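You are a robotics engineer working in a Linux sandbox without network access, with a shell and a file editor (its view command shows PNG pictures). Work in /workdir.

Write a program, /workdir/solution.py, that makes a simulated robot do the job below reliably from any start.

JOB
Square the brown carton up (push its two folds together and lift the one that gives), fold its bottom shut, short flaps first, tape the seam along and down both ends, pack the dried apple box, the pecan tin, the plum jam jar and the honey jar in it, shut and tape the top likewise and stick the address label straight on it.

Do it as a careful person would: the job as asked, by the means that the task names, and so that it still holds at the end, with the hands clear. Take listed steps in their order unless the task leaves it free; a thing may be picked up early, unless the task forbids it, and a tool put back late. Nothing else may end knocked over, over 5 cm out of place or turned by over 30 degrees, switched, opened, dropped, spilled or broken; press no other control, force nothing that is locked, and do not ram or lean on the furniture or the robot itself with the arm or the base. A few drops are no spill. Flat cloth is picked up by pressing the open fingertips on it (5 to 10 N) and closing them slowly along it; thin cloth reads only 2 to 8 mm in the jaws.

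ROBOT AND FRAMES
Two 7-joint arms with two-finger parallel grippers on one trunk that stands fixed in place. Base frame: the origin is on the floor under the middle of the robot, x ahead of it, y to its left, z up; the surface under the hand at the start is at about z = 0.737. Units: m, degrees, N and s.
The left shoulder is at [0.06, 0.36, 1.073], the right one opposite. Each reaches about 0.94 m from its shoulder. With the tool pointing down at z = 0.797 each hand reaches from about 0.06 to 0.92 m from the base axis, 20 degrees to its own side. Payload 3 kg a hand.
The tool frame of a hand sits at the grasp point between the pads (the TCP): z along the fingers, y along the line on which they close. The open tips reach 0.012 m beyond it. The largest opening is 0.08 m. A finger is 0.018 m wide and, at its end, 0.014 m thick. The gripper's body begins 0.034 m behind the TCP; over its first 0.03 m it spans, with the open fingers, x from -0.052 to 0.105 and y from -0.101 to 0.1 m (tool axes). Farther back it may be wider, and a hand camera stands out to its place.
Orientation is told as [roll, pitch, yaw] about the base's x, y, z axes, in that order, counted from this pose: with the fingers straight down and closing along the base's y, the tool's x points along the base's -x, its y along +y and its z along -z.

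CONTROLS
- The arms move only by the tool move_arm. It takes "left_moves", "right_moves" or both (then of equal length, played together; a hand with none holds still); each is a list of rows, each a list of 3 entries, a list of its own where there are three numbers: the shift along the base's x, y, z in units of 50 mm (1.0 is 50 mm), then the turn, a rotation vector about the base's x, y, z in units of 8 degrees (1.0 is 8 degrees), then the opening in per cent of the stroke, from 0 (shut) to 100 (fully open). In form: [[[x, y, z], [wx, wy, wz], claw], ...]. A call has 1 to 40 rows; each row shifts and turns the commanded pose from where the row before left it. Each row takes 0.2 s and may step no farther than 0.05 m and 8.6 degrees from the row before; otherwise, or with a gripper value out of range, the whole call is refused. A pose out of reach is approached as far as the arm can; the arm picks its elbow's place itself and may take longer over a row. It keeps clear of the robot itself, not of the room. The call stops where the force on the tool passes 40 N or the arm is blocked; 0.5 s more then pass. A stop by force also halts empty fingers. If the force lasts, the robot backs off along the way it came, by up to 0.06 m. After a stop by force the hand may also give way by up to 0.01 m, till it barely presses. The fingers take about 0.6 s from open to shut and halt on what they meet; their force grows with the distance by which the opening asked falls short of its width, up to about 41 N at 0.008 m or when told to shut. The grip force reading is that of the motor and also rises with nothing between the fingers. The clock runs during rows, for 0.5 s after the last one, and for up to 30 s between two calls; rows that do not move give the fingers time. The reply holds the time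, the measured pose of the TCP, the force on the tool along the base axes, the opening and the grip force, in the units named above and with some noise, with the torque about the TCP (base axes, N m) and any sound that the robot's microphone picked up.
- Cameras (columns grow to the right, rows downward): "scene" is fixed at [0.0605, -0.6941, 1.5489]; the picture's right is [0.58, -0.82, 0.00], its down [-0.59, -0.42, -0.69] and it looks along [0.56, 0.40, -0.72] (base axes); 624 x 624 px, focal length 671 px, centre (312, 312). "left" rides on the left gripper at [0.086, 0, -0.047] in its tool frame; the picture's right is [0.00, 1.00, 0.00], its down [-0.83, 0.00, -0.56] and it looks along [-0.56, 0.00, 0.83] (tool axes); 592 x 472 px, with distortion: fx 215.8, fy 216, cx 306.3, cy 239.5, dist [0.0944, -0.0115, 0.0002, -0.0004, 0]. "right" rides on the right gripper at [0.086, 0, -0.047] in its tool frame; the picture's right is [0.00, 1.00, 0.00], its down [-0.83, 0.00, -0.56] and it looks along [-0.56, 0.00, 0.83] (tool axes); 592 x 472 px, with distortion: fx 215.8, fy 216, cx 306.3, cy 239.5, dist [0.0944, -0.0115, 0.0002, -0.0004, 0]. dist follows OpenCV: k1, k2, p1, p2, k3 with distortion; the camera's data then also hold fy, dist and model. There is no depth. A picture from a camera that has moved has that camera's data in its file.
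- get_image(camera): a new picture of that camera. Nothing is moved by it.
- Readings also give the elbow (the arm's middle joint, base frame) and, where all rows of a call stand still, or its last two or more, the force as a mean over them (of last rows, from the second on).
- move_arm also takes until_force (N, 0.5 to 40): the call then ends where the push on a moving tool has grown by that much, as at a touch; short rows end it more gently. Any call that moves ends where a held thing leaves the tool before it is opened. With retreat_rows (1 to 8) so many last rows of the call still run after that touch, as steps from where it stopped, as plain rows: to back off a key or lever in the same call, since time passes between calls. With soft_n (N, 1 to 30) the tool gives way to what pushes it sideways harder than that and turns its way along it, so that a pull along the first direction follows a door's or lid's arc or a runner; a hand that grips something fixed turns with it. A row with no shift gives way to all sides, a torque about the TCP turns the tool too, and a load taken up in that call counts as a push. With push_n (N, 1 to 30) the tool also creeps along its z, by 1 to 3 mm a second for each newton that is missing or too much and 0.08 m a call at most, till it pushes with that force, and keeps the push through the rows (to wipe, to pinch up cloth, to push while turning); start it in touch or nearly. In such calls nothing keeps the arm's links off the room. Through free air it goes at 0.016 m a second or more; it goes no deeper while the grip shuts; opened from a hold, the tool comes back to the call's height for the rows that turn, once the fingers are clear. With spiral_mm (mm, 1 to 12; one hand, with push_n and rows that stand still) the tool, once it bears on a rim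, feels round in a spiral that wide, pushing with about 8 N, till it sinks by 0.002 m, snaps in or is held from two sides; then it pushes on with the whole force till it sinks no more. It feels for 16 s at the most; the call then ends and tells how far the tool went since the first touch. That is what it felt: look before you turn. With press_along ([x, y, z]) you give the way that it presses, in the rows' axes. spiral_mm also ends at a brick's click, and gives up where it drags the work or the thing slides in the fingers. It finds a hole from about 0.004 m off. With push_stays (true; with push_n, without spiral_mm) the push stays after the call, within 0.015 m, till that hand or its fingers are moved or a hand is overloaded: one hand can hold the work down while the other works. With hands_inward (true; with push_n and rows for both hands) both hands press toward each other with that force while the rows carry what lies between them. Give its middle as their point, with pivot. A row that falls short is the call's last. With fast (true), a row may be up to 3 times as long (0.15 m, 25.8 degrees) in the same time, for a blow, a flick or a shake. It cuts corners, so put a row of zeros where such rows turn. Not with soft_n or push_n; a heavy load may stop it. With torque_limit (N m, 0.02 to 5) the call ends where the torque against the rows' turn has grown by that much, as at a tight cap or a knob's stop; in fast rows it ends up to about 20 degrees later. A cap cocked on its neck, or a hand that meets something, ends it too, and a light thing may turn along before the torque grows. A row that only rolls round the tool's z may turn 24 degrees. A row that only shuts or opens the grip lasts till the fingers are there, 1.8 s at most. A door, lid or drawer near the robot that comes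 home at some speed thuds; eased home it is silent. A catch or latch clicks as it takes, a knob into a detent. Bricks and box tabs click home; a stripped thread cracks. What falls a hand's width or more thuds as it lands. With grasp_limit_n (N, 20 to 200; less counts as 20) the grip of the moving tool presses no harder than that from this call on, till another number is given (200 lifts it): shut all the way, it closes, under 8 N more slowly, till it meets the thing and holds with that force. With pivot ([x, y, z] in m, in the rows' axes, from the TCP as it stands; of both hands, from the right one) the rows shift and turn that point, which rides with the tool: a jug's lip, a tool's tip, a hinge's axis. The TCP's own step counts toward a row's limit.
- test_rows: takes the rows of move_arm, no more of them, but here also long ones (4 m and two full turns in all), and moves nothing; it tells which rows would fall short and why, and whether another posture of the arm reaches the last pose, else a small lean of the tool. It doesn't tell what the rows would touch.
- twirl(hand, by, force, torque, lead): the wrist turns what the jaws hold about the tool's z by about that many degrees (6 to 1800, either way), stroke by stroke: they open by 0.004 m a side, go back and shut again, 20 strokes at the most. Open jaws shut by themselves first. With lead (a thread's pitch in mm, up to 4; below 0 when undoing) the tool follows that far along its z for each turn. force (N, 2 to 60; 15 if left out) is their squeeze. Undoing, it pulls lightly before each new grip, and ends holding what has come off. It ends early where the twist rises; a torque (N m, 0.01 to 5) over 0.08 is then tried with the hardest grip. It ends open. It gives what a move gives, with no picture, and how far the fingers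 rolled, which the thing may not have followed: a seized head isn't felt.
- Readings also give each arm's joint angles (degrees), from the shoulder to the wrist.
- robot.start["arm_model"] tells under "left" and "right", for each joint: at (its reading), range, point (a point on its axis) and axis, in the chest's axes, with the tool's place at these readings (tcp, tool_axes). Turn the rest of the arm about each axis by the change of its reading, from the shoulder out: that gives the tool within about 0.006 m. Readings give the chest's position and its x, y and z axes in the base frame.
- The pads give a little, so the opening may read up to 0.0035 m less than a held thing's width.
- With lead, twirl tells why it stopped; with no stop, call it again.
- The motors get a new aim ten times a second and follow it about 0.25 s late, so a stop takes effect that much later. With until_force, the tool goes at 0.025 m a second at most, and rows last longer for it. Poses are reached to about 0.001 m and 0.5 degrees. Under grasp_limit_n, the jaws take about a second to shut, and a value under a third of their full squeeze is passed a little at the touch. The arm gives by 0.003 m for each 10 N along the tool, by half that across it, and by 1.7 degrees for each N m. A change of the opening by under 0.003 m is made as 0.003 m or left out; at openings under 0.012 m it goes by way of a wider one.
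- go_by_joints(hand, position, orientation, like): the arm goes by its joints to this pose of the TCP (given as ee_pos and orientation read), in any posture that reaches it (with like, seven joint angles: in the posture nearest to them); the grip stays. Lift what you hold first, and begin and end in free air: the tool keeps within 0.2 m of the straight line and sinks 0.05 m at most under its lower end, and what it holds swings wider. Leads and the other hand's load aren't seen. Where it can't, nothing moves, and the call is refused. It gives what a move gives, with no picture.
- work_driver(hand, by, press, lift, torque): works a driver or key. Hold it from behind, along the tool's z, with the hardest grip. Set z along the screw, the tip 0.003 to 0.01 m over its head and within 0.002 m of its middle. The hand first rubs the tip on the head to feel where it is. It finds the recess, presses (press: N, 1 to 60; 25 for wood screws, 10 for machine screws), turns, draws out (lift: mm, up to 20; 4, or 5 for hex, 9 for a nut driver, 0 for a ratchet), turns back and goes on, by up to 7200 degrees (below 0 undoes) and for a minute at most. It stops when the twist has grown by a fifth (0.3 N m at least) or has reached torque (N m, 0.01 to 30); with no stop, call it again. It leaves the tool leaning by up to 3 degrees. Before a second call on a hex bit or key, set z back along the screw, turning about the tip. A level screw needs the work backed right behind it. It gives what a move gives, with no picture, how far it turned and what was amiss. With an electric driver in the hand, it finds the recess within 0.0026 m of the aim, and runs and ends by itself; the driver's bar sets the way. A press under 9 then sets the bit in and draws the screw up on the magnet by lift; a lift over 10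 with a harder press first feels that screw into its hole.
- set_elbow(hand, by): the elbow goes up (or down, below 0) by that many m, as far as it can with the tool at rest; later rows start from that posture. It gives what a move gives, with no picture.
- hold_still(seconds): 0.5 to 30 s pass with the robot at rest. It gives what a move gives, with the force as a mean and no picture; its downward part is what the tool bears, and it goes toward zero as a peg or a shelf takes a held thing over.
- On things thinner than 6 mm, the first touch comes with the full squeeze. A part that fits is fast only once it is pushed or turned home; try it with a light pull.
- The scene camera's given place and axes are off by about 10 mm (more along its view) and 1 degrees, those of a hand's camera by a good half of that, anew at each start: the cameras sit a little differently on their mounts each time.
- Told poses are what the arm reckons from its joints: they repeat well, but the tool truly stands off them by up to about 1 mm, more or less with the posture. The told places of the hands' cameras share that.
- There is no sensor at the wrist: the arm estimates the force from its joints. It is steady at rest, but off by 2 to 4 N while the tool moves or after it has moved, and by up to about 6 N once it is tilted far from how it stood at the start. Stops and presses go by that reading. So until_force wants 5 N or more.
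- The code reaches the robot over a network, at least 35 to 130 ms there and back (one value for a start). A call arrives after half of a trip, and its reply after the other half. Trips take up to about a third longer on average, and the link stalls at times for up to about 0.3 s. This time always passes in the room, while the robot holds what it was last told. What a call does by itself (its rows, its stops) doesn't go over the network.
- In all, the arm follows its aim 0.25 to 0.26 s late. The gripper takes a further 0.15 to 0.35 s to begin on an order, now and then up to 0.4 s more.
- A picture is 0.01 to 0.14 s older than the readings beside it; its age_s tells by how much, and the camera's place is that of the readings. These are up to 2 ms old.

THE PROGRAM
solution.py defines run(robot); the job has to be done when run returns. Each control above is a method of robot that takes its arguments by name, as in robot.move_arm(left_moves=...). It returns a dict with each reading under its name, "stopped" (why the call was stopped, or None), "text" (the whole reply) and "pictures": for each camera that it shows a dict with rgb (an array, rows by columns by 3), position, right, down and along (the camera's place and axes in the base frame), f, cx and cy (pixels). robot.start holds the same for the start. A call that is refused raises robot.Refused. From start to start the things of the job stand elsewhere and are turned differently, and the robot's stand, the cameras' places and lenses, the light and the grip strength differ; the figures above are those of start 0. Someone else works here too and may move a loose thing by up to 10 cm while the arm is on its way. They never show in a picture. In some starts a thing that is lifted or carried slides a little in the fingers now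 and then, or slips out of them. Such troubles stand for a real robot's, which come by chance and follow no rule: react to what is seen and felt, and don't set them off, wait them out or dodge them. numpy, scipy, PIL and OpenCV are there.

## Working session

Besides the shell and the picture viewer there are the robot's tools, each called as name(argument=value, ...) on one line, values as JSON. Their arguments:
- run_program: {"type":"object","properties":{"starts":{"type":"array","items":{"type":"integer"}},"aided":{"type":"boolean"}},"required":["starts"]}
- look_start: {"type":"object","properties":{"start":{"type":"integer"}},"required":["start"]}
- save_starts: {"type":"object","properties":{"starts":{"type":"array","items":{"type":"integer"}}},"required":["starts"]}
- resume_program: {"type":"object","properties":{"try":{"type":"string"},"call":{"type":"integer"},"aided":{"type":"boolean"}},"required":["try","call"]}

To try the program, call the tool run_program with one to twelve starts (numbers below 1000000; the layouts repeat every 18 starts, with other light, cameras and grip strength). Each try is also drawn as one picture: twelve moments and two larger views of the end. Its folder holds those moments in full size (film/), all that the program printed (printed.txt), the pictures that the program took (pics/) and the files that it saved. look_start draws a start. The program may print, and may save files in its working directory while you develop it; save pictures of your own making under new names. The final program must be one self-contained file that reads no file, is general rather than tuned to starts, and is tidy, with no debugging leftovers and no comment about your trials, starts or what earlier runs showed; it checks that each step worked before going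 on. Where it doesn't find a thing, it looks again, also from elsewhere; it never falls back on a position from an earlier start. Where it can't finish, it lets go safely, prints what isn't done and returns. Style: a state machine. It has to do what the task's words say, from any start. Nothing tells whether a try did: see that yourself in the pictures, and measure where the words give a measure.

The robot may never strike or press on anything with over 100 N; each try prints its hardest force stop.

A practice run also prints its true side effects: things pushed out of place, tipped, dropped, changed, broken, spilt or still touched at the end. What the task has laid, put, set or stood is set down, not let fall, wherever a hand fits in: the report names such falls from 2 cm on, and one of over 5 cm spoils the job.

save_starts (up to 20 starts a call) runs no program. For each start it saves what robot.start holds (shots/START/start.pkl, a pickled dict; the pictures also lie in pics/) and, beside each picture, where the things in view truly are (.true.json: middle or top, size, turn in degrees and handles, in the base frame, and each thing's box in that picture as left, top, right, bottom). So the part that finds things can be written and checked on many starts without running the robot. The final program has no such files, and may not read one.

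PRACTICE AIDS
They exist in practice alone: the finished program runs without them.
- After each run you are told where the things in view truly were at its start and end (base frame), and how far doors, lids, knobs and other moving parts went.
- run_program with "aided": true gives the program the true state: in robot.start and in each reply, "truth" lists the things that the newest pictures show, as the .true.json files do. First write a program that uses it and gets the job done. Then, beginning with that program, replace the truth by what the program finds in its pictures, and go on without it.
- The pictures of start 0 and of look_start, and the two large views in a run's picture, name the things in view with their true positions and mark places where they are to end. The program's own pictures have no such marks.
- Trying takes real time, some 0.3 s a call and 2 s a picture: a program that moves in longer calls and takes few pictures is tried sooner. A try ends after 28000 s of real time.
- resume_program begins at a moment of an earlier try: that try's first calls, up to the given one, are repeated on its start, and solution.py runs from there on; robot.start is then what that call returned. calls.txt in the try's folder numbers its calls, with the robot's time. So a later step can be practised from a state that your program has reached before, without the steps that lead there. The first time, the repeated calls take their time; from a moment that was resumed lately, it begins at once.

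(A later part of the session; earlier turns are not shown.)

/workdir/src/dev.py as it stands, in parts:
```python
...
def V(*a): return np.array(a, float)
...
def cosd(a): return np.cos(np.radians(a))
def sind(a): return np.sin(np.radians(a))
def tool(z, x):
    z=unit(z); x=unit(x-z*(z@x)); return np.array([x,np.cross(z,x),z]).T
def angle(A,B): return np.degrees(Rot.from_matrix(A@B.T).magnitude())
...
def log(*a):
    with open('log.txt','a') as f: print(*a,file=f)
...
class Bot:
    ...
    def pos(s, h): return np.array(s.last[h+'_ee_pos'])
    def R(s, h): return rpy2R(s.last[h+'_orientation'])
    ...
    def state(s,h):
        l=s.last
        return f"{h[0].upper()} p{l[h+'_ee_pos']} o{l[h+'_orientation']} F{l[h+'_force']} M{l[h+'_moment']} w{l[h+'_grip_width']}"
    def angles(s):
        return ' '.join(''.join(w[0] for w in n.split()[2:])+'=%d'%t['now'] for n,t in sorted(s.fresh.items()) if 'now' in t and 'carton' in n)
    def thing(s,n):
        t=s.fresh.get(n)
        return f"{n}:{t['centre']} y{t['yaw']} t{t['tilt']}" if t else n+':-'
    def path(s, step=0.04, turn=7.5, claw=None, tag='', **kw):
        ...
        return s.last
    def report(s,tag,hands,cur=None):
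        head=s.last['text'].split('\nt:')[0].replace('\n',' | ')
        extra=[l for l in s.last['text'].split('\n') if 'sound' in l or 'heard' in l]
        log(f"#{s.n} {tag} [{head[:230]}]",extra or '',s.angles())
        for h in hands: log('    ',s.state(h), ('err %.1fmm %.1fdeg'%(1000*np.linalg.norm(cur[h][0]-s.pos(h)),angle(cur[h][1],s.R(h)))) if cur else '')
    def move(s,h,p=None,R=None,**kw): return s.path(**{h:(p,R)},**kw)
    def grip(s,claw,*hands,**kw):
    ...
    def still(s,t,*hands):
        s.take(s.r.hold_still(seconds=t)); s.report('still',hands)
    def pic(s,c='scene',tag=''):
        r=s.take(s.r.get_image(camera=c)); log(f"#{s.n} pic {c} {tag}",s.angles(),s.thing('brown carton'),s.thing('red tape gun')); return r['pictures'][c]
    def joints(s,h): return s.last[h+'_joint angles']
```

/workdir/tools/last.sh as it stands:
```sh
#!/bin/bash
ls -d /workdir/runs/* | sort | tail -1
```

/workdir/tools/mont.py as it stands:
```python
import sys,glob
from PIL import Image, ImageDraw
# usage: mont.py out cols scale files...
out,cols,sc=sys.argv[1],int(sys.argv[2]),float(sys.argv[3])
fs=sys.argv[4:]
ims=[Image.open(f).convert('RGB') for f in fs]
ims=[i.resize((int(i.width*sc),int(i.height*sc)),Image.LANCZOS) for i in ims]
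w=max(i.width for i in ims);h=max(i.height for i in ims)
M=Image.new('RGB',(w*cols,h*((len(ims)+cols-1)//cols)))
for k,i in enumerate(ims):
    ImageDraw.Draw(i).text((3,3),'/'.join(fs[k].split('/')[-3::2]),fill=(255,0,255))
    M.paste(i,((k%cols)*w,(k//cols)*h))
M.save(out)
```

```bash
cd /workdir; D=$(tools/last.sh); cut -c1-220 $D/log.txt; F=($(ls $D/pics/*scene.png)); python3 tools/mont.py view/a.png 3 0.7 ${F[2]} ${F[7]} ${F[10]}
```

```text
#1  [t: 3.4 | left_ee_pos: [0.6515, -0.0872, 0.8507] | left_orientation: [0.2, 0.2, -100.6] | left_force: [0.3, 0.2, 0.5] | left_moment: [-0.15, -0.24, 0.28] | left_grip_width: 0.04 | left_gripper_force: 0.0 | left_joint
     L p[0.6515, -0.0872, 0.8507] o[0.2, 0.2, -100.6] F[0.3, 0.2, 0.5] M[-0.15, -0.24, 0.28] w0.04 err 1.2mm 0.4deg
     R p[0.5699, -0.5277, 0.8514] o[-0.2, 0.0, -100.2] F[1.5, 0.6, -0.8] M[-0.1, 0.15, -0.11] w0.04 err 1.4mm 0.2deg
#2  [t: 5.1 | left_ee_pos: [0.651, -0.0863, 0.7508] | left_orientation: [0.0, -0.3, -100.3] | left_force: [-0.8, 0.0, 0.9] | left_moment: [-0.15, -0.22, 0.05] | left_grip_width: 0.04 | left_gripper_force: 0.0 | left_join
     L p[0.651, -0.0863, 0.7508] o[0.0, -0.3, -100.3] F[-0.8, 0.0, 0.9] M[-0.15, -0.22, 0.05] w0.04 err 0.3mm 0.3deg
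     R p[0.5703, -0.5267, 0.7499] o[0.4, -0.1, -100.0] F[-0.2, 1.7, 0.5] M[-0.26, -0.16, -0.07] w0.04 err 0.8mm 0.5deg
#3  [t: 5.8 | left_ee_pos: [0.6483, -0.0949, 0.7501] | left_orientation: [-0.1, -0.3, -100.3] | left_force: [-0.8, 1.3, 0.8] | left_moment: [-0.07, -0.12, 0.12] | left_grip_width: 0.04 | left_gripper_force: 0.1 | left_jo
     L p[0.6483, -0.0949, 0.7501] o[-0.1, -0.3, -100.3] F[-0.8, 1.3, 0.8] M[-0.07, -0.12, 0.12] w0.04 err 1.5mm 0.1deg
#4 pic scene  bbf=0 bw=178 fbf=0 ftf=0 lbf=0 ltf=0 lw=2 rbf=0 brown carton:[0.626, -0.223, 0.739] y-100.0 t0 red tape gun:[0.584, -0.608, 0.766] y-16.0 t0
#5  [t: 7.3 | left_ee_pos: [0.6484, -0.0947, 0.7501] | left_orientation: [-0.1, -0.3, -100.2] | left_force: [-0.4, 0.4, -0.1] | left_moment: [0.08, 0.02, 0.08] | left_grip_width: 0.04 | left_gripper_force: 0.0 | left_joi
     R p[0.5725, -0.5148, 0.75] o[0.4, -0.1, -100.1] F[-1.1, -0.2, -3.1] M[-0.15, -0.12, -0.02] w0.04 err 17.7mm 0.0deg
#5  [t: 7.3 | left_ee_pos: [0.6484, -0.0947, 0.7501] | left_orientation: [-0.1, -0.3, -100.2] | left_force: [-0.4, 0.4, -0.1] | left_moment: [0.08, 0.02, 0.08] | left_grip_width: 0.04 | left_gripper_force: 0.0 | left_joi
     L p[0.6484, -0.0947, 0.7501] o[-0.1, -0.3, -100.2] F[-0.4, 0.4, -0.1] M[0.08, 0.02, 0.08] w0.04 
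#6 pic scene  bbf=0 btf=0 bw=178 fbf=0 lbf=0 ltf=0 lw=2 rbf=0 brown carton:[0.626, -0.221, 0.739] y-100.0 t0 red tape gun:[0.584, -0.608, 0.766] y-16.0 t0
#7 still [t: 8.9 | left_ee_pos: [0.6484, -0.0947, 0.7501] | left_orientation: [-0.1, -0.3, -100.3] | left_force: [-0.6, -0.1, -0.8] | left_mean force: [-0.55, -0.16, -0.65] | left_moment: [0.05, 0.04, 0.06] | left_grip_w
     L p[0.6484, -0.0947, 0.7501] o[-0.1, -0.3, -100.3] F[-0.6, -0.1, -0.8] M[0.05, 0.04, 0.06] w0.04 
     R p[0.5725, -0.5148, 0.7501] o[0.4, -0.1, -100.1] F[-1.0, 0.1, -2.9] M[-0.13, -0.12, 0.0] w0.04 
#8 zero [t: 9.7 | left_ee_pos: [0.6484, -0.0947, 0.7501] | left_orientation: [-0.1, -0.3, -100.3] | left_force: [-0.6, -0.2, -0.8] | left_mean force: [-0.65, -0.27, -0.67] | left_moment: [0.07, 0.05, 0.06] | left_grip_wi
     R p[0.5725, -0.5148, 0.7501] o[0.4, -0.1, -100.1] F[-1.0, 0.1, -2.8] M[-0.12, -0.12, 0.01] w0.04 err 0.0mm 0.0deg
#9 5 [t: 10.8 | left_ee_pos: [0.6487, -0.0939, 0.7502] | left_orientation: [-0.1, -0.3, -100.2] | left_force: [-0.1, 1.7, -0.5] | left_moment: [0.07, -0.05, 0.12] | left_grip_width: 0.04 | left_gripper_force: 0.0 | left_
     R p[0.5733, -0.5141, 0.7584] o[-0.3, -0.1, -100.6] F[0.0, -2.3, -3.8] M[-0.1, -0.02, 0.01] w0.04 err 1.0mm 0.4deg
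#9  [t: 10.8 | left_ee_pos: [0.6487, -0.0939, 0.7502] | left_orientation: [-0.1, -0.3, -100.2] | left_force: [-0.1, 1.7, -0.5] | left_moment: [0.07, -0.05, 0.12] | left_grip_width: 0.04 | left_gripper_force: 0.0 | left_j
     L p[0.6487, -0.0939, 0.7502] o[-0.1, -0.3, -100.2] F[-0.1, 1.7, -0.5] M[0.07, -0.05, 0.12] w0.04 
#10 pic scene  bbf=0 btf=0 bw=178 fbf=0 lbf=0 ltf=0 lw=2 rbf=0 brown carton:[0.626, -0.221, 0.741] y-100.0 t1 red tape gun:[0.584, -0.608, 0.766] y-16.0 t0
#11 10 [t: 12.2 | left_ee_pos: [0.6491, -0.093, 0.7501] | left_orientation: [-0.1, -0.2, -100.3] | left_force: [0.0, 4.3, -0.3] | left_moment: [0.05, -0.06, 0.02] | left_grip_width: 0.04 | left_gripper_force: 0.0 | left_
     R p[0.5729, -0.5123, 0.7739] o[0.1, 0.1, -100.5] F[-1.4, -5.8, -2.9] M[-0.06, -0.06, -0.02] w0.04 err 1.2mm 0.2deg
#11  [t: 12.2 | left_ee_pos: [0.6491, -0.093, 0.7501] | left_orientation: [-0.1, -0.2, -100.3] | left_force: [0.0, 4.3, -0.3] | left_moment: [0.05, -0.06, 0.02] | left_grip_width: 0.04 | left_gripper_force: 0.0 | left_jo
     L p[0.6491, -0.093, 0.7501] o[-0.1, -0.2, -100.3] F[0.0, 4.3, -0.3] M[0.05, -0.06, 0.02] w0.04 
#12 pic scene  btf=0 bw=178 fbf=0 ftf=0 lbf=0 ltf=0 lw=2 rbf=0 brown carton:[0.626, -0.219, 0.743] y-100.0 t2 red tape gun:[0.584, -0.608, 0.766] y-16.0 t0
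#13 20 [t: 14.5 | left_ee_pos: [0.6481, -0.0953, 0.7504] | left_orientation: [-0.1, -0.3, -100.3] | left_force: [-0.5, 0.0, 1.3] | left_moment: [0.02, -0.25, 0.07] | left_grip_width: 0.04 | left_gripper_force: 0.0 | left
     R p[0.5751, -0.5024, 0.8006] o[0.2, 0.0, -100.0] F[0.1, 1.9, -1.4] M[-0.26, -0.04, -0.12] w0.04 err 1.9mm 0.4deg
#13  [t: 14.5 | left_ee_pos: [0.6481, -0.0953, 0.7504] | left_orientation: [-0.1, -0.3, -100.3] | left_force: [-0.5, 0.0, 1.3] | left_moment: [0.02, -0.25, 0.07] | left_grip_width: 0.04 | left_gripper_force: 0.0 | left_j
     L p[0.6481, -0.0953, 0.7504] o[-0.1, -0.3, -100.3] F[-0.5, 0.0, 1.3] M[0.02, -0.25, 0.07] w0.04 
#14 pic scene  bbf=0 btf=0 bw=178 lbf=0 ltf=0 lw=2 rbf=0 rw=2 brown carton:[0.624, -0.223, 0.739] y-100.0 t0 red tape gun:[0.584, -0.608, 0.766] y-16.0 t0
#15 30 [t: 16.7 | left_ee_pos: [0.6484, -0.0944, 0.7501] | left_orientation: [-0.1, -0.3, -100.3] | left_force: [-0.7, 0.1, 1.5] | left_moment: [0.02, -0.25, 0.08] | left_grip_width: 0.04 | left_gripper_force: 0.1 | left
     R p[0.5762, -0.4925, 0.8279] o[0.1, 0.1, -100.0] F[0.1, -1.0, -3.9] M[-0.09, 0.03, -0.11] w0.04 err 0.8mm 0.3deg
#15  [t: 16.7 | left_ee_pos: [0.6484, -0.0944, 0.7501] | left_orientation: [-0.1, -0.3, -100.3] | left_force: [-0.7, 0.1, 1.5] | left_moment: [0.02, -0.25, 0.08] | left_grip_width: 0.04 | left_gripper_force: 0.1 | left_j
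     L p[0.6484, -0.0944, 0.7501] o[-0.1, -0.3, -100.3] F[-0.7, 0.1, 1.5] M[0.02, -0.25, 0.08] w0.04 
#16 pic scene  bw=178 ftf=0 lbf=0 ltf=0 lw=2 rbf=0 rtf=0 rw=2 brown carton:[0.624, -0.223, 0.739] y-100.0 t0 red tape gun:[0.584, -0.608, 0.766] y-16.0 t0
#17 45 [t: 19.5 | left_ee_pos: [0.6483, -0.0944, 0.7501] | left_orientation: [-0.1, -0.3, -100.3] | left_force: [-0.6, 0.1, 1.3] | left_moment: [-0.02, -0.21, 0.06] | left_grip_width: 0.04 | left_gripper_force: 0.0 | lef
     R p[0.5816, -0.4658, 0.8621] o[-0.1, -0.2, -100.4] F[0.0, -1.6, -4.1] M[0.06, -0.02, -0.06] w0.04 err 0.3mm 0.2deg
#17  [t: 19.5 | left_ee_pos: [0.6483, -0.0944, 0.7501] | left_orientation: [-0.1, -0.3, -100.3] | left_force: [-0.6, 0.1, 1.3] | left_moment: [-0.02, -0.21, 0.06] | left_grip_width: 0.04 | left_gripper_force: 0.0 | left_
     L p[0.6483, -0.0944, 0.7501] o[-0.1, -0.3, -100.3] F[-0.6, 0.1, 1.3] M[-0.02, -0.21, 0.06] w0.04 
#18 pic scene  bw=178 fbf=0 ftf=0 lbf=0 ltf=0 lw=2 rbf=0 rtf=0 rw=2 brown carton:[0.624, -0.223, 0.739] y-100.0 t0 red tape gun:-
#19  [t: 21.7 | left_ee_pos: [0.6483, -0.0944, 0.7501] | left_orientation: [-0.1, -0.3, -100.3] | left_force: [-0.6, 0.0, 1.2] | left_moment: [0.0, -0.19, 0.06] | left_grip_width: 0.04 | left_gripper_force: 0.1 | left_jo
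     R p[0.5767, -0.4952, 0.8616] o[-0.1, -0.2, -100.4] F[0.0, 2.8, -2.3] M[-0.43, -0.04, -0.05] w0.04 err 0.7mm 0.0deg
#20 pic scene  bw=178 fbf=0 ftf=0 lbf=0 ltf=0 lw=2 rtf=0 rw=2 brown carton:[0.624, -0.223, 0.739] y-100.0 t0 red tape gun:[0.584, -0.608, 0.766] y-16.0 t0
#21  [t: 22.7 | left_ee_pos: [0.6483, -0.0944, 0.7501] | left_orientation: [-0.1, -0.3, -100.3] | left_force: [-1.1, 0.3, 0.7] | left_moment: [-0.02, -0.1, -0.03] | left_grip_width: 0.04 | left_gripper_force: 0.2 | left_
     R p[0.5762, -0.4955, 0.9121] o[-0.1, -0.2, -100.4] F[0.6, -2.6, -0.7] M[0.17, -0.02, -0.14] w0.04 err 0.8mm 0.0deg
#22 pic scene  bw=178 fbf=0 ftf=0 lbf=0 ltf=0 lw=2 rtf=0 rw=2 brown carton:[0.624, -0.223, 0.739] y-100.0 t0 red tape gun:[0.584, -0.608, 0.766] y-16.0 t0
#23 still [t: 28.3 | left_ee_pos: [0.6483, -0.0944, 0.7501] | left_orientation: [-0.1, -0.3, -100.3] | left_force: [-0.9, 0.2, 0.7] | left_mean force: [-0.95, 0.22, 0.73] | left_moment: [-0.01, -0.06, -0.03] | left_grip_
#24 pic scene  bw=178 fbf=0 ftf=0 lbf=0 ltf=0 lw=2 rtf=0 rw=2 brown carton:[0.624, -0.223, 0.739] y-100.0 t0 red tape gun:[0.584, -0.608, 0.766] y-16.0 t0
```

View /workdir/view/a.png

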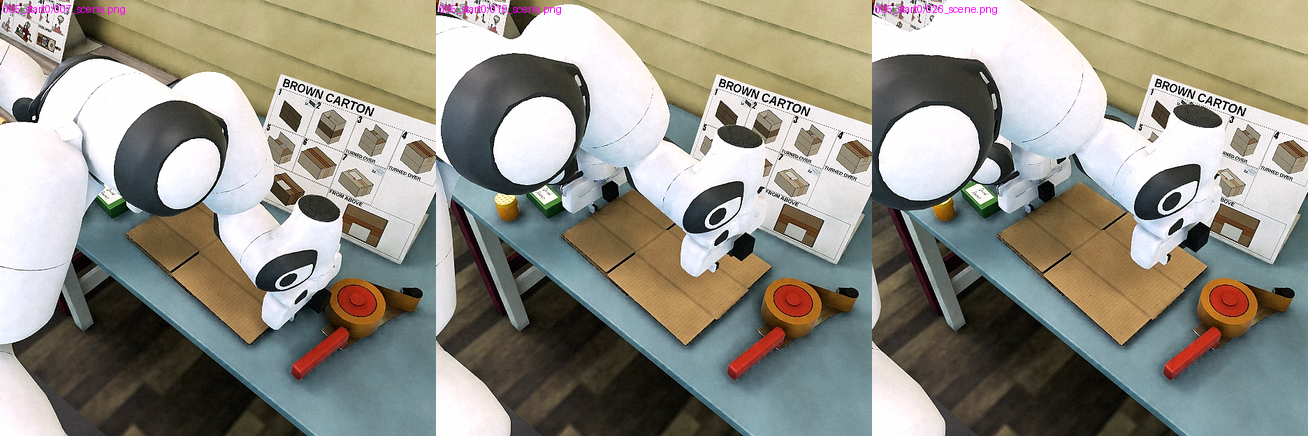

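```bash
cd /workdir; python3 - <<'E'
s=open('src/dev.py').read()
a=s.index("    def report("); b=s.index("    def move(")
s=s[:a]+'''    def report(s,tag,hands,cur=None):
        extra=[l for l in s.last['text'].split('\\n') if not l.startswith(('left_','right_','chest','t:')) and 'joints allow' not in l]
        log(f"#{s.n} {tag}",' | '.join(s.state(h)+((' e%.0f/%.0f'%(1000*np.linalg.norm(cur[h][0]-s.pos(h)),angle(cur[h][1],s.R(h)))) if cur else '') for h in hands),' '.join(extra)[:250],s.angles() if s.verbose else '')
    verbose=False
'''+s[b:]
a=s.index("        return f\"{h[0].upper()}"); b=s.index("    def angles")
s=s[:a]+'''        f=lambda v,k=1,d=0: ','.join('%.*f'%(d,x*k) for x in v)
        return f"{h[0].upper()} {f(l[h+'_ee_pos'],1000)} o{f(l[h+'_orientation'])} F{f(l[h+'_force'],1,1)} w{l[h+'_grip_width']*1000:.1f}"+(f" M{f(l[h+'_moment'],1,2)}" if s.moments else '')
    moments=False
'''+s[b:]
s=s.replace("""return f"{n}:{t['centre']} y{t['yaw']} t{t['tilt']}" if t else n+':-'""","""return f"{n.split()[-1]}:{t['centre']} y{t['yaw']:.0f} t{t['tilt']}" if t else ''""")
s=s.replace("s.angles(),s.thing('brown carton'),s.thing('red tape gun'))","s.angles(),*[s.thing(n) for n in s.watch])").replace("    def joints(","    watch=['brown carton']\n    def joints(")
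open('src/dev.py','w').write(s)
E
cat > exp/e1.py <<'E'
def run(robot):
    b=Bot(robot); b.verbose=True
    c=V(*b.T['brown carton']['centre']); z0=c[2]-0.002
    yaw=-100.3; u=V(cosd(yaw),sind(yaw),0); f=np.cross(Z,u)   # u: to the right, f: forward
    o=V(c[0],c[1],z0)
    Lp=o-u*(0.12+0.009)+Z*0.0135; Rp=o+u*(0.29+0.009)+Z*0.0135
    RL=tool(-Z,-u); RR=tool(-Z,-u)
    b.path(left=(Lp-u*0.01+Z*0.1,RL),right=(Rp+u*0.005+Z*0.1,RR),claw=50)
    b.path(left=(Lp-u*0.01,RL),right=(Rp+u*0.005,RR),step=0.02)
    b.path(left=(Lp-u*0.01,RL),right=(Rp-u*0.013,RR),step=0.003); b.pic()
    p0=Rp-u*0.013
    for k in range(1,4):
        b.move('right',p0-u*0.002*k,RR,step=0.004)
    for k in range(3,8):
        b.move('right',p0-u*0.002*k+Z*0.02,RR,step=0.004); b.pic()
    for th in (15,20,30,45):
        d=0.167*((cosd(th)-cosd(2))*u+(sind(th)-sind(2))*Z)
        b.move('right',p0+d-u*0.012,RR,step=0.004,tag=str(th)); b.pic()
    b.move('right',b.pos('right')+u*0.03,step=0.004);b.pic()
    b.move('right',b.pos('right')+Z*0.05);b.pic()
    b.still(5); b.pic()
E
cat src/dev.py exp/e1.py > solution.py
```

```text
(no output)
```

run_program(starts=[0], aided=true)

```text
start 0: the program ran to its end; ended at 30 s after 31 calls; force stops 1, the hardest at 42 N; side effects: none; picture: runs/006_start0/film.png
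truly, at the start (base frame, m): brown carton middle [0.626, -0.223, 0.739], turned -100.0 degrees; dried apple box middle [0.572, 0.027, 0.754], turned -103.0 degrees; brown carton inside top [0.582, -0.215, 0.826], turned -100.0 degrees; pecan tin middle [0.679, 0.162, 0.752], turned -87.0 degrees; plum jam jar middle [0.661, 0.063, 0.766], turned 106.0 degrees; honey jar middle [0.492, 0.071, 0.766], turned 81.0 degrees; address label middle [0.788, 0.063, 0.812], turned -72.0 degrees; brown carton back wall middle [0.596, -0.39, 0.749], turned to 178.0 degrees (shut 90.0, open 0.0); brown carton back bottom flap middle [0.503, -0.374, 0.749], turned to 0.0 degrees (shut 90.0, open 0.0); brown carton right wall middle [0.59, -0.425, 0.742], turned to 2.0 degrees (shut 90.0, open 0.0); brown carton right bottom flap middle [0.501, -0.409, 0.742], turned to -0.0 degrees (shut 90.0, open 0.0); brown carton back top flap middle [0.688, -0.407, 0.749], turned to 0.0 degrees (shut 90.0, open 0.0); brown carton front bottom flap middle [0.533, -0.207, 0.739], turned to 0.0 degrees (shut 90.0, open 0.0); brown carton left wall middle [0.632, -0.189, 0.746], turned to 2.0 degrees (shut 90.0, open 0.0); brown carton right top flap middle [0.678, -0.441, 0.742], turned to -0.0 degrees (shut 90.0, open 0.0); brown carton left bottom flap middle [0.543, -0.173, 0.746], turned to 0.0 degrees (shut 90.0, open 0.0)
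truly, at the end (base frame, m): brown carton middle [0.631, -0.197, 0.739], turned -100.0 degrees; dried apple box middle [0.572, 0.027, 0.754], turned -103.0 degrees; brown carton inside top [0.587, -0.189, 0.826], turned -100.0 degrees; pecan tin middle [0.679, 0.162, 0.752], turned -87.0 degrees; plum jam jar middle [0.661, 0.063, 0.766], turned 106.0 degrees; honey jar middle [0.492, 0.071, 0.766], turned 81.0 degrees; address label middle [0.788, 0.063, 0.812], turned -72.0 degrees; brown carton left wall middle [0.638, -0.163, 0.746], turned to 2.1 degrees (shut 90.0, open 0.0); brown carton left top flap middle [0.726, -0.179, 0.746], turned to 0.0 degrees (shut 90.0, open 0.0); brown carton left bottom flap middle [0.549, -0.147, 0.746], turned to -0.0 degrees (shut 90.0, open 0.0); brown carton front top flap middle [0.724, -0.214, 0.739], turned to 0.0 degrees (shut 90.0, open 0.0); brown carton front bottom flap middle [0.539, -0.18, 0.739], turned to 0.0 degrees (shut 90.0, open 0.0); brown carton right wall middle [0.595, -0.399, 0.742], turned to 2.1 degrees (shut 90.0, open 0.0); red tape gun middle [0.584, -0.607, 0.766], turned -16.0 degrees; brown carton back wall middle [0.601, -0.364, 0.749], turned to 177.9 degrees (shut 90.0, open 0.0); brown carton right top flap middle [0.683, -0.415, 0.742], turned to -0.0 degrees (shut 90.0, open 0.0)
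truly, parts that move: brown carton back wall turns from 90 (shut) to 0 (open) degrees: 178 at the start, 146.3 to 178 on the way, 177.9 at the end; brown carton back bottom flap turns from 90 (shut) to 0 (open) degrees: 0 at the start, 0 to 0 on the way, 0 at the end; brown carton right wall turns from 90 (shut) to 0 (open) degrees: 2 at the start, 2 to 2.1 on the way, 2.1 at the end; brown carton right bottom flap turns from 90 (shut) to 0 (open) degrees: -0 at the start, -0 to -0 on the way, -0 at the end; brown carton back top flap turns from 90 (shut) to 0 (open) degrees: 0 at the start, 0 to 0 on the way, 0 at the end; brown carton front bottom flap turns from 90 (shut) to 0 (open) degrees: 0 at the start, 0 to 0 on the way, 0 at the end; brown carton left wall turns from 90 (shut) to 0 (open) degrees: 2 at the start, 2 to 33.7 on the way, 2.1 at the end; brown carton right top flap turns from 90 (shut) to 0 (open) degrees: -0 at the start, -0 to -0 on the way, -0 at the end
```

```bash
cd /workdir; D=$(tools/last.sh); sed -E 's/ [a-z]{2}f=0//g' $D/log.txt | cut -c1-300
```

```text
#1  L 652,-87,851 o0,0,-101 F0.1,0.4,0.5 w40.0 e1/0 | R 571,-522,851 o0,-0,-100 F1.5,0.5,-1.0 w40.0 e1/0  bw=178 lw=2 rw=2
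#2  L 651,-87,750 o-0,-0,-100 F-0.9,0.0,0.5 w40.0 e1/0 | R 572,-522,750 o0,-0,-100 F-0.4,0.8,0.1 w40.0 e1/0  bw=178 lw=2 rw=2
#3  L 651,-85,750 o-0,-0,-100 F0.0,0.9,0.4 w40.0 e1/0 | R 575,-505,750 o-0,-0,-100 F-2.2,-3.9,-1.5 w40.0 e1/0  bw=178 lw=2 rw=2
#4 pic scene  bw=178 lw=2 carton:[0.628, -0.212, 0.739] y-100 t0
#5  R 575,-504,750 o0,-0,-100 F-1.8,-7.3,-1.9 w40.0 e1/0  bw=178 lw=2
#6  R 575,-502,750 o0,0,-100 F-1.5,-9.5,-1.6 w40.0 e2/0  bw=178 lw=2
#7  R 576,-500,751 o0,0,-100 F-0.9,-11.1,-2.7 w40.0 e2/0  bw=178 lw=2
#8  R 575,-499,770 o0,0,-100 F-1.3,-11.1,-3.6 w40.0 e1/0  bw=178 lw=2
#9 pic scene  bw=178 lw=2 carton:[0.629, -0.206, 0.743] y-100 t2
#10  R 577,-498,771 o0,-0,-100 F-4.1,-14.7,-2.3 w40.0 e2/0  bw=177 lw=2
#11 pic scene  bw=177 lw=2 carton:[0.63, -0.205, 0.743] y-100 t2
#12  R 576,-496,770 o0,-0,-100 F-3.6,-19.8,-0.9 w40.0 e1/0  bw=173 lw=6
#13 pic scene  bw=173 lw=6 carton:[0.63, -0.203, 0.739] y-100 t0
#14  R 577,-494,771 o0,-0,-100 F-2.3,-23.2,-2.1 w40.0 e2/0  bw=173 lw=6
#15 pic scene  bw=173 lw=6 carton:[0.63, -0.202, 0.739] y-100 t0
#16  R 577,-492,771 o0,0,-100 F-5.1,-26.6,-1.6 w40.0 e2/0  bw=173 lw=6
#17 pic scene  bw=173 lw=6 carton:[0.631, -0.2, 0.739] y-100 t0
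#18 15 R 578,-488,790 o0,0,-100 F-3.7,-30.5,2.3 w39.8 e2/0  bw=167 lw=13
#19 pic scene  bw=167 lw=13 carton:[0.631, -0.199, 0.739] y-100 t0
#20 20 R 579,-484,802 o-0,-0,-100 F-5.7,-28.9,3.7 w40.0 e1/0  bw=162 lw=17
#21 pic scene  bw=162 lw=17 carton:[0.631, -0.198, 0.739] y-100 t0
#22 30 R 582,-471,831 o0,0,-100 F-3.5,-32.1,11.1 w40.0 e3/0  bw=152 lw=28
#23 pic scene  bw=151 lw=28 carton:[0.631, -0.198, 0.739] y-100 t0
#24 45 R 584,-461,849 o-0,0,-100 F-1.4,-4.3,-1.5 w40.0 e22/0 stops so far: 1, the hardest at 42 N stopped in row 7 (right hand): the force on the tool passed its limit at 42 N (the readings are from after the stop); the commanded pose is now the measured one bw=146 lw=33
#25 pic scene  bw=146 lw=33 carton:[0.632, -0.196, 0.74] y-100 t0
#26  R 579,-490,849 o0,0,-100 F-0.4,1.3,-0.4 w40.0 e1/0 stops so far: 1, the hardest at 42 N bw=177 lw=2
#27 pic scene  bw=177 lw=2 rw=2 carton:[0.631, -0.197, 0.739] y-100 t0
#28  R 578,-490,899 o0,0,-100 F0.5,0.8,-0.5 w40.0 e1/0 stops so far: 1, the hardest at 42 N bw=177 lw=2 rw=2
#29 pic scene  bw=177 lw=2 rw=2 carton:[0.631, -0.197, 0.739] y-100 t0
#30 still  stops so far: 1, the hardest at 42 N bw=177 lw=2 rw=2
#31 pic scene  bw=177 lw=2 rw=2 carton:[0.631, -0.197, 0.739] y-100 t0
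```

```bash
cd /workdir; sed -i "s/and 'joints allow' not in l/and 'joints allow' not in l and 'stops so far' not in l/" src/dev.py; cat > exp/e1.py <<'E'
def run(robot):
    b=Bot(robot); b.verbose=True
    c=V(*b.T['brown carton']['centre']); z0=c[2]-0.002
    yaw=-100.3; u=V(cosd(yaw),sind(yaw),0); f=np.cross(Z,u)   # u: to the right, f: forward
    o=V(c[0],c[1],z0)
    Lp=o-u*(0.12+0.009)+Z*0.0135
    RL=tool(-Z,-u)
    hinge=o+u*(0.12-0.012)+Z*0.004
    def pose(th,comp,lean):
        r=cosd(th)*u+sind(th)*Z; t=sind(th)*u-cosd(th)*Z
        n=cosd(lean)*u+sind(lean)*Z; zt=sind(lean)*u-cosd(lean)*Z
        P=hinge+(0.17-comp)*r
        out=max(0.004*(t@n),0.004*n[2])
        return (P+n*(0.009+out)-zt*0.003,tool(zt,n))
    p,R=pose(2,-0.02,15)
    b.path(left=(Lp-u*0.01+Z*0.1,RL),right=(p+Z*0.1,R),claw=50)
    b.path(left=(Lp-u*0.01,RL),right=(p,R),step=0.02)
    b.path(right=pose(2,0.008,15),step=0.003); b.pic()
    b.path(right=[pose(th,0.008,15) for th in (6,10)],step=0.005)
    b.path(right=[pose(20,0.005,15),pose(30,0.004,20)],step=0.01)
    b.path(right=[pose(40,0.003,25),pose(50,0.002,30)],step=0.01); b.pic()
    b.move('left',Lp-u*0.04+Z*0.03);b.move('left',Lp-u*0.2+Z*0.2); b.pic()
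    for th in (60,70,80,90,100,110,120,130):
        b.path(right=pose(th,0.002,35),step=0.01,tag=str(th)); log(b.thing('brown carton'))
    b.pic()
    for th in (120,110,100,90,80,70,60):
        b.path(right=pose(th,0.0,35),step=0.01,tag=str(th)); log(b.thing('brown carton'))
    b.move('right',b.pos('right')+u*0.05,step=0.004);b.pic()
    b.still(5); b.pic()
E
cat src/dev.py exp/e1.py > solution.py
```

```text
(no output)
```

run_program(starts=[0], aided=true)

```text
start 0: the program ran to its end; ended at 42 s after 31 calls; force stops 0; side effects: none; picture: runs/007_start0/film.png
truly, at the start (base frame, m): brown carton middle [0.626, -0.223, 0.739], turned -100.0 degrees; dried apple box middle [0.572, 0.027, 0.754], turned -103.0 degrees; brown carton inside top [0.582, -0.215, 0.826], turned -100.0 degrees; pecan tin middle [0.679, 0.162, 0.752], turned -87.0 degrees; plum jam jar middle [0.661, 0.063, 0.766], turned 106.0 degrees; honey jar middle [0.492, 0.071, 0.766], turned 81.0 degrees; address label middle [0.788, 0.063, 0.812], turned -72.0 degrees; brown carton back wall middle [0.596, -0.39, 0.749], turned to 178.0 degrees (shut 90.0, open 0.0); brown carton back bottom flap middle [0.503, -0.374, 0.749], turned to 0.0 degrees (shut 90.0, open 0.0); brown carton right wall middle [0.59, -0.425, 0.742], turned to 2.0 degrees (shut 90.0, open 0.0); brown carton right bottom flap middle [0.501, -0.409, 0.742], turned to -0.0 degrees (shut 90.0, open 0.0); brown carton back top flap middle [0.688, -0.407, 0.749], turned to 0.0 degrees (shut 90.0, open 0.0); brown carton front bottom flap middle [0.533, -0.207, 0.739], turned to 0.0 degrees (shut 90.0, open 0.0); brown carton left wall middle [0.632, -0.189, 0.746], turned to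 2.0 degrees (shut 90.0, open 0.0); brown carton right top flap middle [0.678, -0.441, 0.742], turned to -0.0 degrees (shut 90.0, open 0.0); brown carton left bottom flap middle [0.543, -0.173, 0.746], turned to 0.0 degrees (shut 90.0, open 0.0)
truly, at the end (base frame, m): brown carton middle [0.636, -0.181, 0.739], turned -97.0 degrees; dried apple box middle [0.572, 0.027, 0.754], turned -103.0 degrees; brown carton inside top [0.592, -0.176, 0.826], turned -97.0 degrees; pecan tin middle [0.679, 0.162, 0.752], turned -87.0 degrees; plum jam jar middle [0.661, 0.063, 0.766], turned 106.0 degrees; honey jar middle [0.492, 0.071, 0.766], turned 81.0 degrees; address label middle [0.788, 0.063, 0.812], turned -72.0 degrees; brown carton right wall middle [0.61, -0.385, 0.749], turned to 6.6 degrees (shut 90.0, open 0.0); brown carton back wall middle [0.615, -0.349, 0.763], turned to 173.4 degrees (shut 90.0, open 0.0); brown carton right bottom flap middle [0.521, -0.373, 0.749], turned to -0.0 degrees (shut 90.0, open 0.0); red tape gun middle [0.584, -0.607, 0.766], turned -16.0 degrees; brown carton back bottom flap middle [0.522, -0.337, 0.763], turned to -0.0 degrees (shut 90.0, open 0.0); brown carton right top flap middle [0.7, -0.396, 0.749], turned to 0.3 degrees (shut 90.0, open 0.0); brown carton back top flap middle [0.708, -0.361, 0.762], turned to 0.1 degrees (shut 90.0, open 0.0); label feeder middle [0.812, 0.071, 0.775], turned -72.0 degrees; brown carton left wall middle [0.641, -0.146, 0.753], turned to 6.6 degrees (shut 90.0, open 0.0)
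truly, parts that move: brown carton back wall turns from 90 (shut) to 0 (open) degrees: 178 at the start, 130.4 to 178 on the way, 173.4 at the end; brown carton back bottom flap turns from 90 (shut) to 0 (open) degrees: 0 at the start, 0 to 0 on the way, -0 at the end; brown carton right wall turns from 90 (shut) to 0 (open) degrees: 2 at the start, 2 to 49.6 on the way, 6.6 at the end; brown carton right bottom flap turns from 90 (shut) to 0 (open) degrees: -0 at the start, -0 to -0 on the way, -0 at the end; brown carton back top flap turns from 90 (shut) to 0 (open) degrees: 0 at the start, 0 to 0.1 on the way, 0.1 at the end; brown carton front bottom flap turns from 90 (shut) to 0 (open) degrees: 0 at the start, 0 to 0.5 on the way, 0.5 at the end; brown carton left wall turns from 90 (shut) to 0 (open) degrees: 2 at the start, 2 to 49.6 on the way, 6.6 at the end; brown carton right top flap turns from 90 (shut) to 0 (open) degrees: -0 at the start, -0 to 0.3 on the way, 0.3 at the end
```

```bash
cd /workdir; D=$(tools/last.sh); sed -E 's/ [a-z]{2}f=0//g' $D/log.txt | cut -c1-300; F=($(ls $D/pics/*scene.png)); python3 tools/mont.py view/a.png 3 0.7 ${F[2]} ${F[4]} ${F[6]}
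```

```text
#1  L 651,-88,850 o0,0,-100 F-0.2,-0.1,0.2 w40.0 e1/0 | R 572,-525,854 o0,15,80 F0.9,0.1,-0.1 w40.0 e1/0  bw=178 lw=2 rw=2
#2  L 651,-86,751 o-0,0,-100 F-0.6,-0.5,0.6 w40.0 e1/0 | R 571,-524,754 o-0,15,80 F-2.6,-0.3,-0.3 w40.0 e1/0  bw=178 lw=2 rw=2
#3  R 575,-502,752 o0,15,80 F-2.9,-10.0,-0.7 w40.0 e4/1  bw=178 lw=2 rw=2
#4 pic scene  bw=178 lw=2 carton:[0.63, -0.209, 0.74] y-100 t1
#5  R 575,-498,773 o0,15,79 F-0.7,-16.2,-3.4 w40.0 e3/1  bw=177 lw=2
#6  R 581,-478,832 o-0,20,80 F-2.7,-11.1,3.0 w40.0 e2/1  bw=149 lw=30
#7  R 586,-442,879 o-0,30,80 F-0.8,-10.1,2.9 w40.0 e2/0  bw=130 lw=49
#8 pic scene  bw=130 lw=49 rw=49 carton:[0.63, -0.209, 0.739] y-100 t0
#9  L 654,-60,779 o-0,0,-100 F0.1,1.4,-0.9 w40.0 e5/0  bw=137 lw=42 rw=42
#10  L 684,99,952 o-0,-0,-100 F-0.6,-1.1,0.3 w40.0 e2/0  bw=173 rw=6
#11 pic scene  bw=173 rw=6 carton:[0.636, -0.181, 0.739] y-97 t0
#12 60 R 590,-420,896 o0,35,80 F0.7,-0.7,-2.7 w40.0 e1/0  bw=173 rw=6
carton:[0.636, -0.181, 0.739] y-97 t0
#13 70 R 595,-393,908 o0,35,80 F1.1,-1.4,-1.0 w40.0 e0/0  bw=173 rw=6
carton:[0.636, -0.181, 0.739] y-97 t0
#14 80 R 600,-366,916 o0,35,79 F-1.5,-2.3,-3.8 w40.0 e1/0  bw=173 lw=6 rw=6
carton:[0.636, -0.181, 0.739] y-97 t0
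#15 90 R 605,-337,918 o0,35,80 F-0.6,0.5,-2.6 w40.0 e1/0  bw=173 lw=6 rw=6
carton:[0.636, -0.181, 0.739] y-97 t0
#16 100 R 611,-309,916 o0,35,80 F-0.9,-1.3,-1.4 w40.0 e1/0  bw=173 lw=6 rw=6
carton:[0.636, -0.181, 0.739] y-97 t0
#17 110 R 615,-281,909 o0,35,80 F2.4,-3.6,-0.7 w40.0 e1/0  bw=173 lw=6 rw=6
carton:[0.636, -0.181, 0.739] y-97 t0
#18 120 R 620,-256,896 o0,35,80 F-0.1,-2.5,0.0 w40.0 e1/0  bw=173 lw=6 rw=6
carton:[0.636, -0.181, 0.739] y-97 t0
#19 130 R 625,-232,880 o0,35,79 F1.2,-2.6,-1.2 w40.0 e1/0  bw=173 lw=6 rw=6
carton:[0.636, -0.181, 0.739] y-97 t0
#20 pic scene  bw=173 lw=6 rw=6 carton:[0.636, -0.181, 0.739] y-97 t0
#21 120 R 620,-254,898 o-0,35,80 F-0.7,1.0,-0.7 w40.0 e0/0  bw=173 lw=6 rw=6
carton:[0.636, -0.181, 0.739] y-97 t0
#22 110 R 616,-280,910 o-0,35,80 F-0.1,1.3,-2.4 w40.0 e1/0  bw=173 lw=6 rw=6
carton:[0.636, -0.181, 0.739] y-97 t0
#23 100 R 610,-310,918 o0,35,80 F-1.6,0.5,-3.0 w40.0 e1/0  bw=173 lw=6 rw=6
carton:[0.636, -0.181, 0.739] y-97 t0
#24 90 R 606,-337,921 o-0,35,79 F1.3,0.6,-2.0 w40.0 e1/0  bw=173 lw=6 rw=6
carton:[0.636, -0.181, 0.739] y-97 t0
#25 80 R 599,-366,918 o-0,35,80 F1.4,0.3,-1.7 w40.0 e1/0  bw=173 lw=6 rw=6
carton:[0.636, -0.181, 0.739] y-97 t0
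#26 70 R 596,-394,910 o-0,35,80 F-0.8,0.9,-0.3 w40.0 e1/0  bw=173 rw=6
carton:[0.636, -0.181, 0.739] y-97 t0
#27 60 R 590,-421,897 o0,35,80 F0.8,0.2,-0.2 w40.0 e1/0  bw=173 rw=6
carton:[0.636, -0.181, 0.739] y-97 t0
#28  R 581,-470,897 o0,35,80 F0.0,0.8,-0.6 w40.0 e1/0  bw=173 lw=6 rw=6
#29 pic scene  bw=173 lw=6 rw=6 carton:[0.636, -0.181, 0.739] y-97 t0
#30 still   bw=173 lw=6 rw=6
#31 pic scene  bw=173 lw=6 rw=6 carton:[0.636, -0.181, 0.739] y-97 t0
```

```bash
cd /workdir; cat > exp/e1.py <<'E'
def run(robot):
    b=Bot(robot); b.verbose=True
    c=V(*b.T['brown carton']['centre']); z0=c[2]-0.002
    yaw=-100.3; u=V(cosd(yaw),sind(yaw),0); f=np.cross(Z,u)   # u: to the right, f: forward
    o=V(c[0],c[1],z0)
    hinge=o+u*(0.12-0.012)+Z*0.004
    def pose(th,comp,lean,sh):
        r=cosd(th)*u+sind(th)*Z; t=sind(th)*u-cosd(th)*Z
        n=cosd(lean)*u+sind(lean)*Z; zt=sind(lean)*u-cosd(lean)*Z
        P=hinge+(0.17-comp)*r+sh*u
        out=max(0.004*(t@n),0.004*n[2])
        return (P+n*(0.009+out)-zt*0.003,tool(zt,n))
    def stop(lean,sh):
        n=-cosd(lean)*u+sind(lean)*Z; zt=-sind(lean)*u-cosd(lean)*Z
        corner=hinge-u*(0.24-sh)+Z*(-0.003+0.016*max(0,-sind(lean)))
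        return (corner+n*0.009-zt*0.012,tool(zt,n))
    p,R=pose(2,-0.02,15,0); pl,Rl=stop(15,0)
    b.path(left=(pl+Z*0.1,Rl),right=(p+Z*0.1,R),claw=50)
    b.path(left=(pl,Rl),right=(p,R),step=0.02)
    b.path(right=pose(2,0.010,15,0),step=0.003); b.pic()
    b.path(right=[pose(th,0.010,15,0) for th in (6,10)],step=0.005)
    b.path(right=[pose(20,0.005,15,0),pose(30,0.003,20,0)],step=0.01)
    for th,ll,sh in ((40,0,0.03),(50,-10,0.06),(60,-20,0.08),(70,-22,0.08),(75,-22,0.08)):
        b.path(right=pose(th,0.001,35,sh),left=stop(ll,sh),step=0.01); log(b.thing('brown carton'))
    b.pic(); b.pic('left')
    b.path(left=stop(-22,0.04),step=0.005); log(b.thing('brown carton'))
    b.move('left',b.pos('left')+Z*0.1);b.move('left',pl-u*0.2+Z*0.2); b.pic()
    for th in (80,90,100,110,120,130):
        b.path(right=pose(th,0.002,35,0.08),step=0.01,tag=str(th)); log(b.thing('brown carton'))
    b.pic()
    for th in (120,110,100,90,80):
        b.path(right=pose(th,0.0,35,0.08),step=0.01,tag=str(th)); log(b.thing('brown carton'))
    b.move('right',b.pos('right')+u*0.05,step=0.004);b.pic()
    b.still(5); b.pic()
E
cat src/dev.py exp/e1.py > solution.py
```

```text
(no output)
```

run_program(starts=[0], aided=true)

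```text
start 0: the program ran to its end; ended at 45 s after 33 calls; force stops 2, the hardest at 40 N; side effects: none; picture: runs/008_start0/film.png
truly, at the start (base frame, m): brown carton middle [0.626, -0.223, 0.739], turned -100.0 degrees; dried apple box middle [0.572, 0.027, 0.754], turned -103.0 degrees; brown carton inside top [0.582, -0.215, 0.826], turned -100.0 degrees; pecan tin middle [0.679, 0.162, 0.752], turned -87.0 degrees; plum jam jar middle [0.661, 0.063, 0.766], turned 106.0 degrees; honey jar middle [0.492, 0.071, 0.766], turned 81.0 degrees; address label middle [0.788, 0.063, 0.812], turned -72.0 degrees; brown carton back wall middle [0.596, -0.39, 0.749], turned to 178.0 degrees (shut 90.0, open 0.0); brown carton back bottom flap middle [0.503, -0.374, 0.749], turned to 0.0 degrees (shut 90.0, open 0.0); brown carton right wall middle [0.59, -0.425, 0.742], turned to 2.0 degrees (shut 90.0, open 0.0); brown carton right bottom flap middle [0.501, -0.409, 0.742], turned to -0.0 degrees (shut 90.0, open 0.0); brown carton back top flap middle [0.688, -0.407, 0.749], turned to 0.0 degrees (shut 90.0, open 0.0); brown carton front bottom flap middle [0.533, -0.207, 0.739], turned to 0.0 degrees (shut 90.0, open 0.0); brown carton left wall middle [0.632, -0.189, 0.746], turned to 2.0 degrees (shut 90.0, open 0.0); brown carton right top flap middle [0.678, -0.441, 0.742], turned to -0.0 degrees (shut 90.0, open 0.0); brown carton left bottom flap middle [0.543, -0.173, 0.746], turned to 0.0 degrees (shut 90.0, open 0.0)
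truly, at the end (base frame, m): brown carton middle [0.612, -0.288, 0.739], turned -99.0 degrees; dried apple box middle [0.572, 0.027, 0.754], turned -103.0 degrees; brown carton inside top [0.568, -0.281, 0.826], turned -99.0 degrees; pecan tin middle [0.679, 0.162, 0.752], turned -87.0 degrees; plum jam jar middle [0.661, 0.063, 0.766], turned 106.0 degrees; honey jar middle [0.492, 0.071, 0.766], turned 81.0 degrees; brown carton back wall middle [0.584, -0.456, 0.749], turned to 178.0 degrees (shut 90.0, open 0.0); brown carton right wall middle [0.579, -0.491, 0.742], turned to 2.0 degrees (shut 90.0, open 0.0); brown carton back bottom flap middle [0.492, -0.441, 0.749], turned to 0.3 degrees (shut 90.0, open 0.0); brown carton right bottom flap middle [0.49, -0.476, 0.742], turned to -0.0 degrees (shut 90.0, open 0.0); brown carton back top flap middle [0.677, -0.471, 0.748], turned to 0.4 degrees (shut 90.0, open 0.0); red tape gun middle [0.581, -0.631, 0.766], turned -21.0 degrees; label feeder middle [0.812, 0.071, 0.775], turned -72.0 degrees; brown carton front bottom flap middle [0.52, -0.273, 0.739], turned to 0.0 degrees (shut 90.0, open 0.0); brown carton front top flap middle [0.705, -0.304, 0.739], turned to 0.0 degrees (shut 90.0, open 0.0); brown carton left wall middle [0.618, -0.254, 0.746], turned to 2.0 degrees (shut 90.0, open 0.0)
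truly, parts that move: brown carton back wall turns from 90 (shut) to 0 (open) degrees: 178 at the start, 178 to 178 on the way, 178 at the end; brown carton back bottom flap turns from 90 (shut) to 0 (open) degrees: 0 at the start, 0 to 0.3 on the way, 0.3 at the end; brown carton right wall turns from 90 (shut) to 0 (open) degrees: 2 at the start, 2 to 2 on the way, 2 at the end; brown carton right bottom flap turns from 90 (shut) to 0 (open) degrees: -0 at the start, -0.1 to -0 on the way, -0 at the end; brown carton back top flap turns from 90 (shut) to 0 (open) degrees: 0 at the start, 0 to 0.4 on the way, 0.4 at the end; brown carton front bottom flap turns from 90 (shut) to 0 (open) degrees: 0 at the start, 0 to 0 on the way, 0 at the end; brown carton left wall turns from 90 (shut) to 0 (open) degrees: 2 at the start, 2 to 2 on the way, 2 at the end; brown carton right top flap turns from 90 (shut) to 0 (open) degrees: -0 at the start, -0 to -0 on the way, -0 at the end
```

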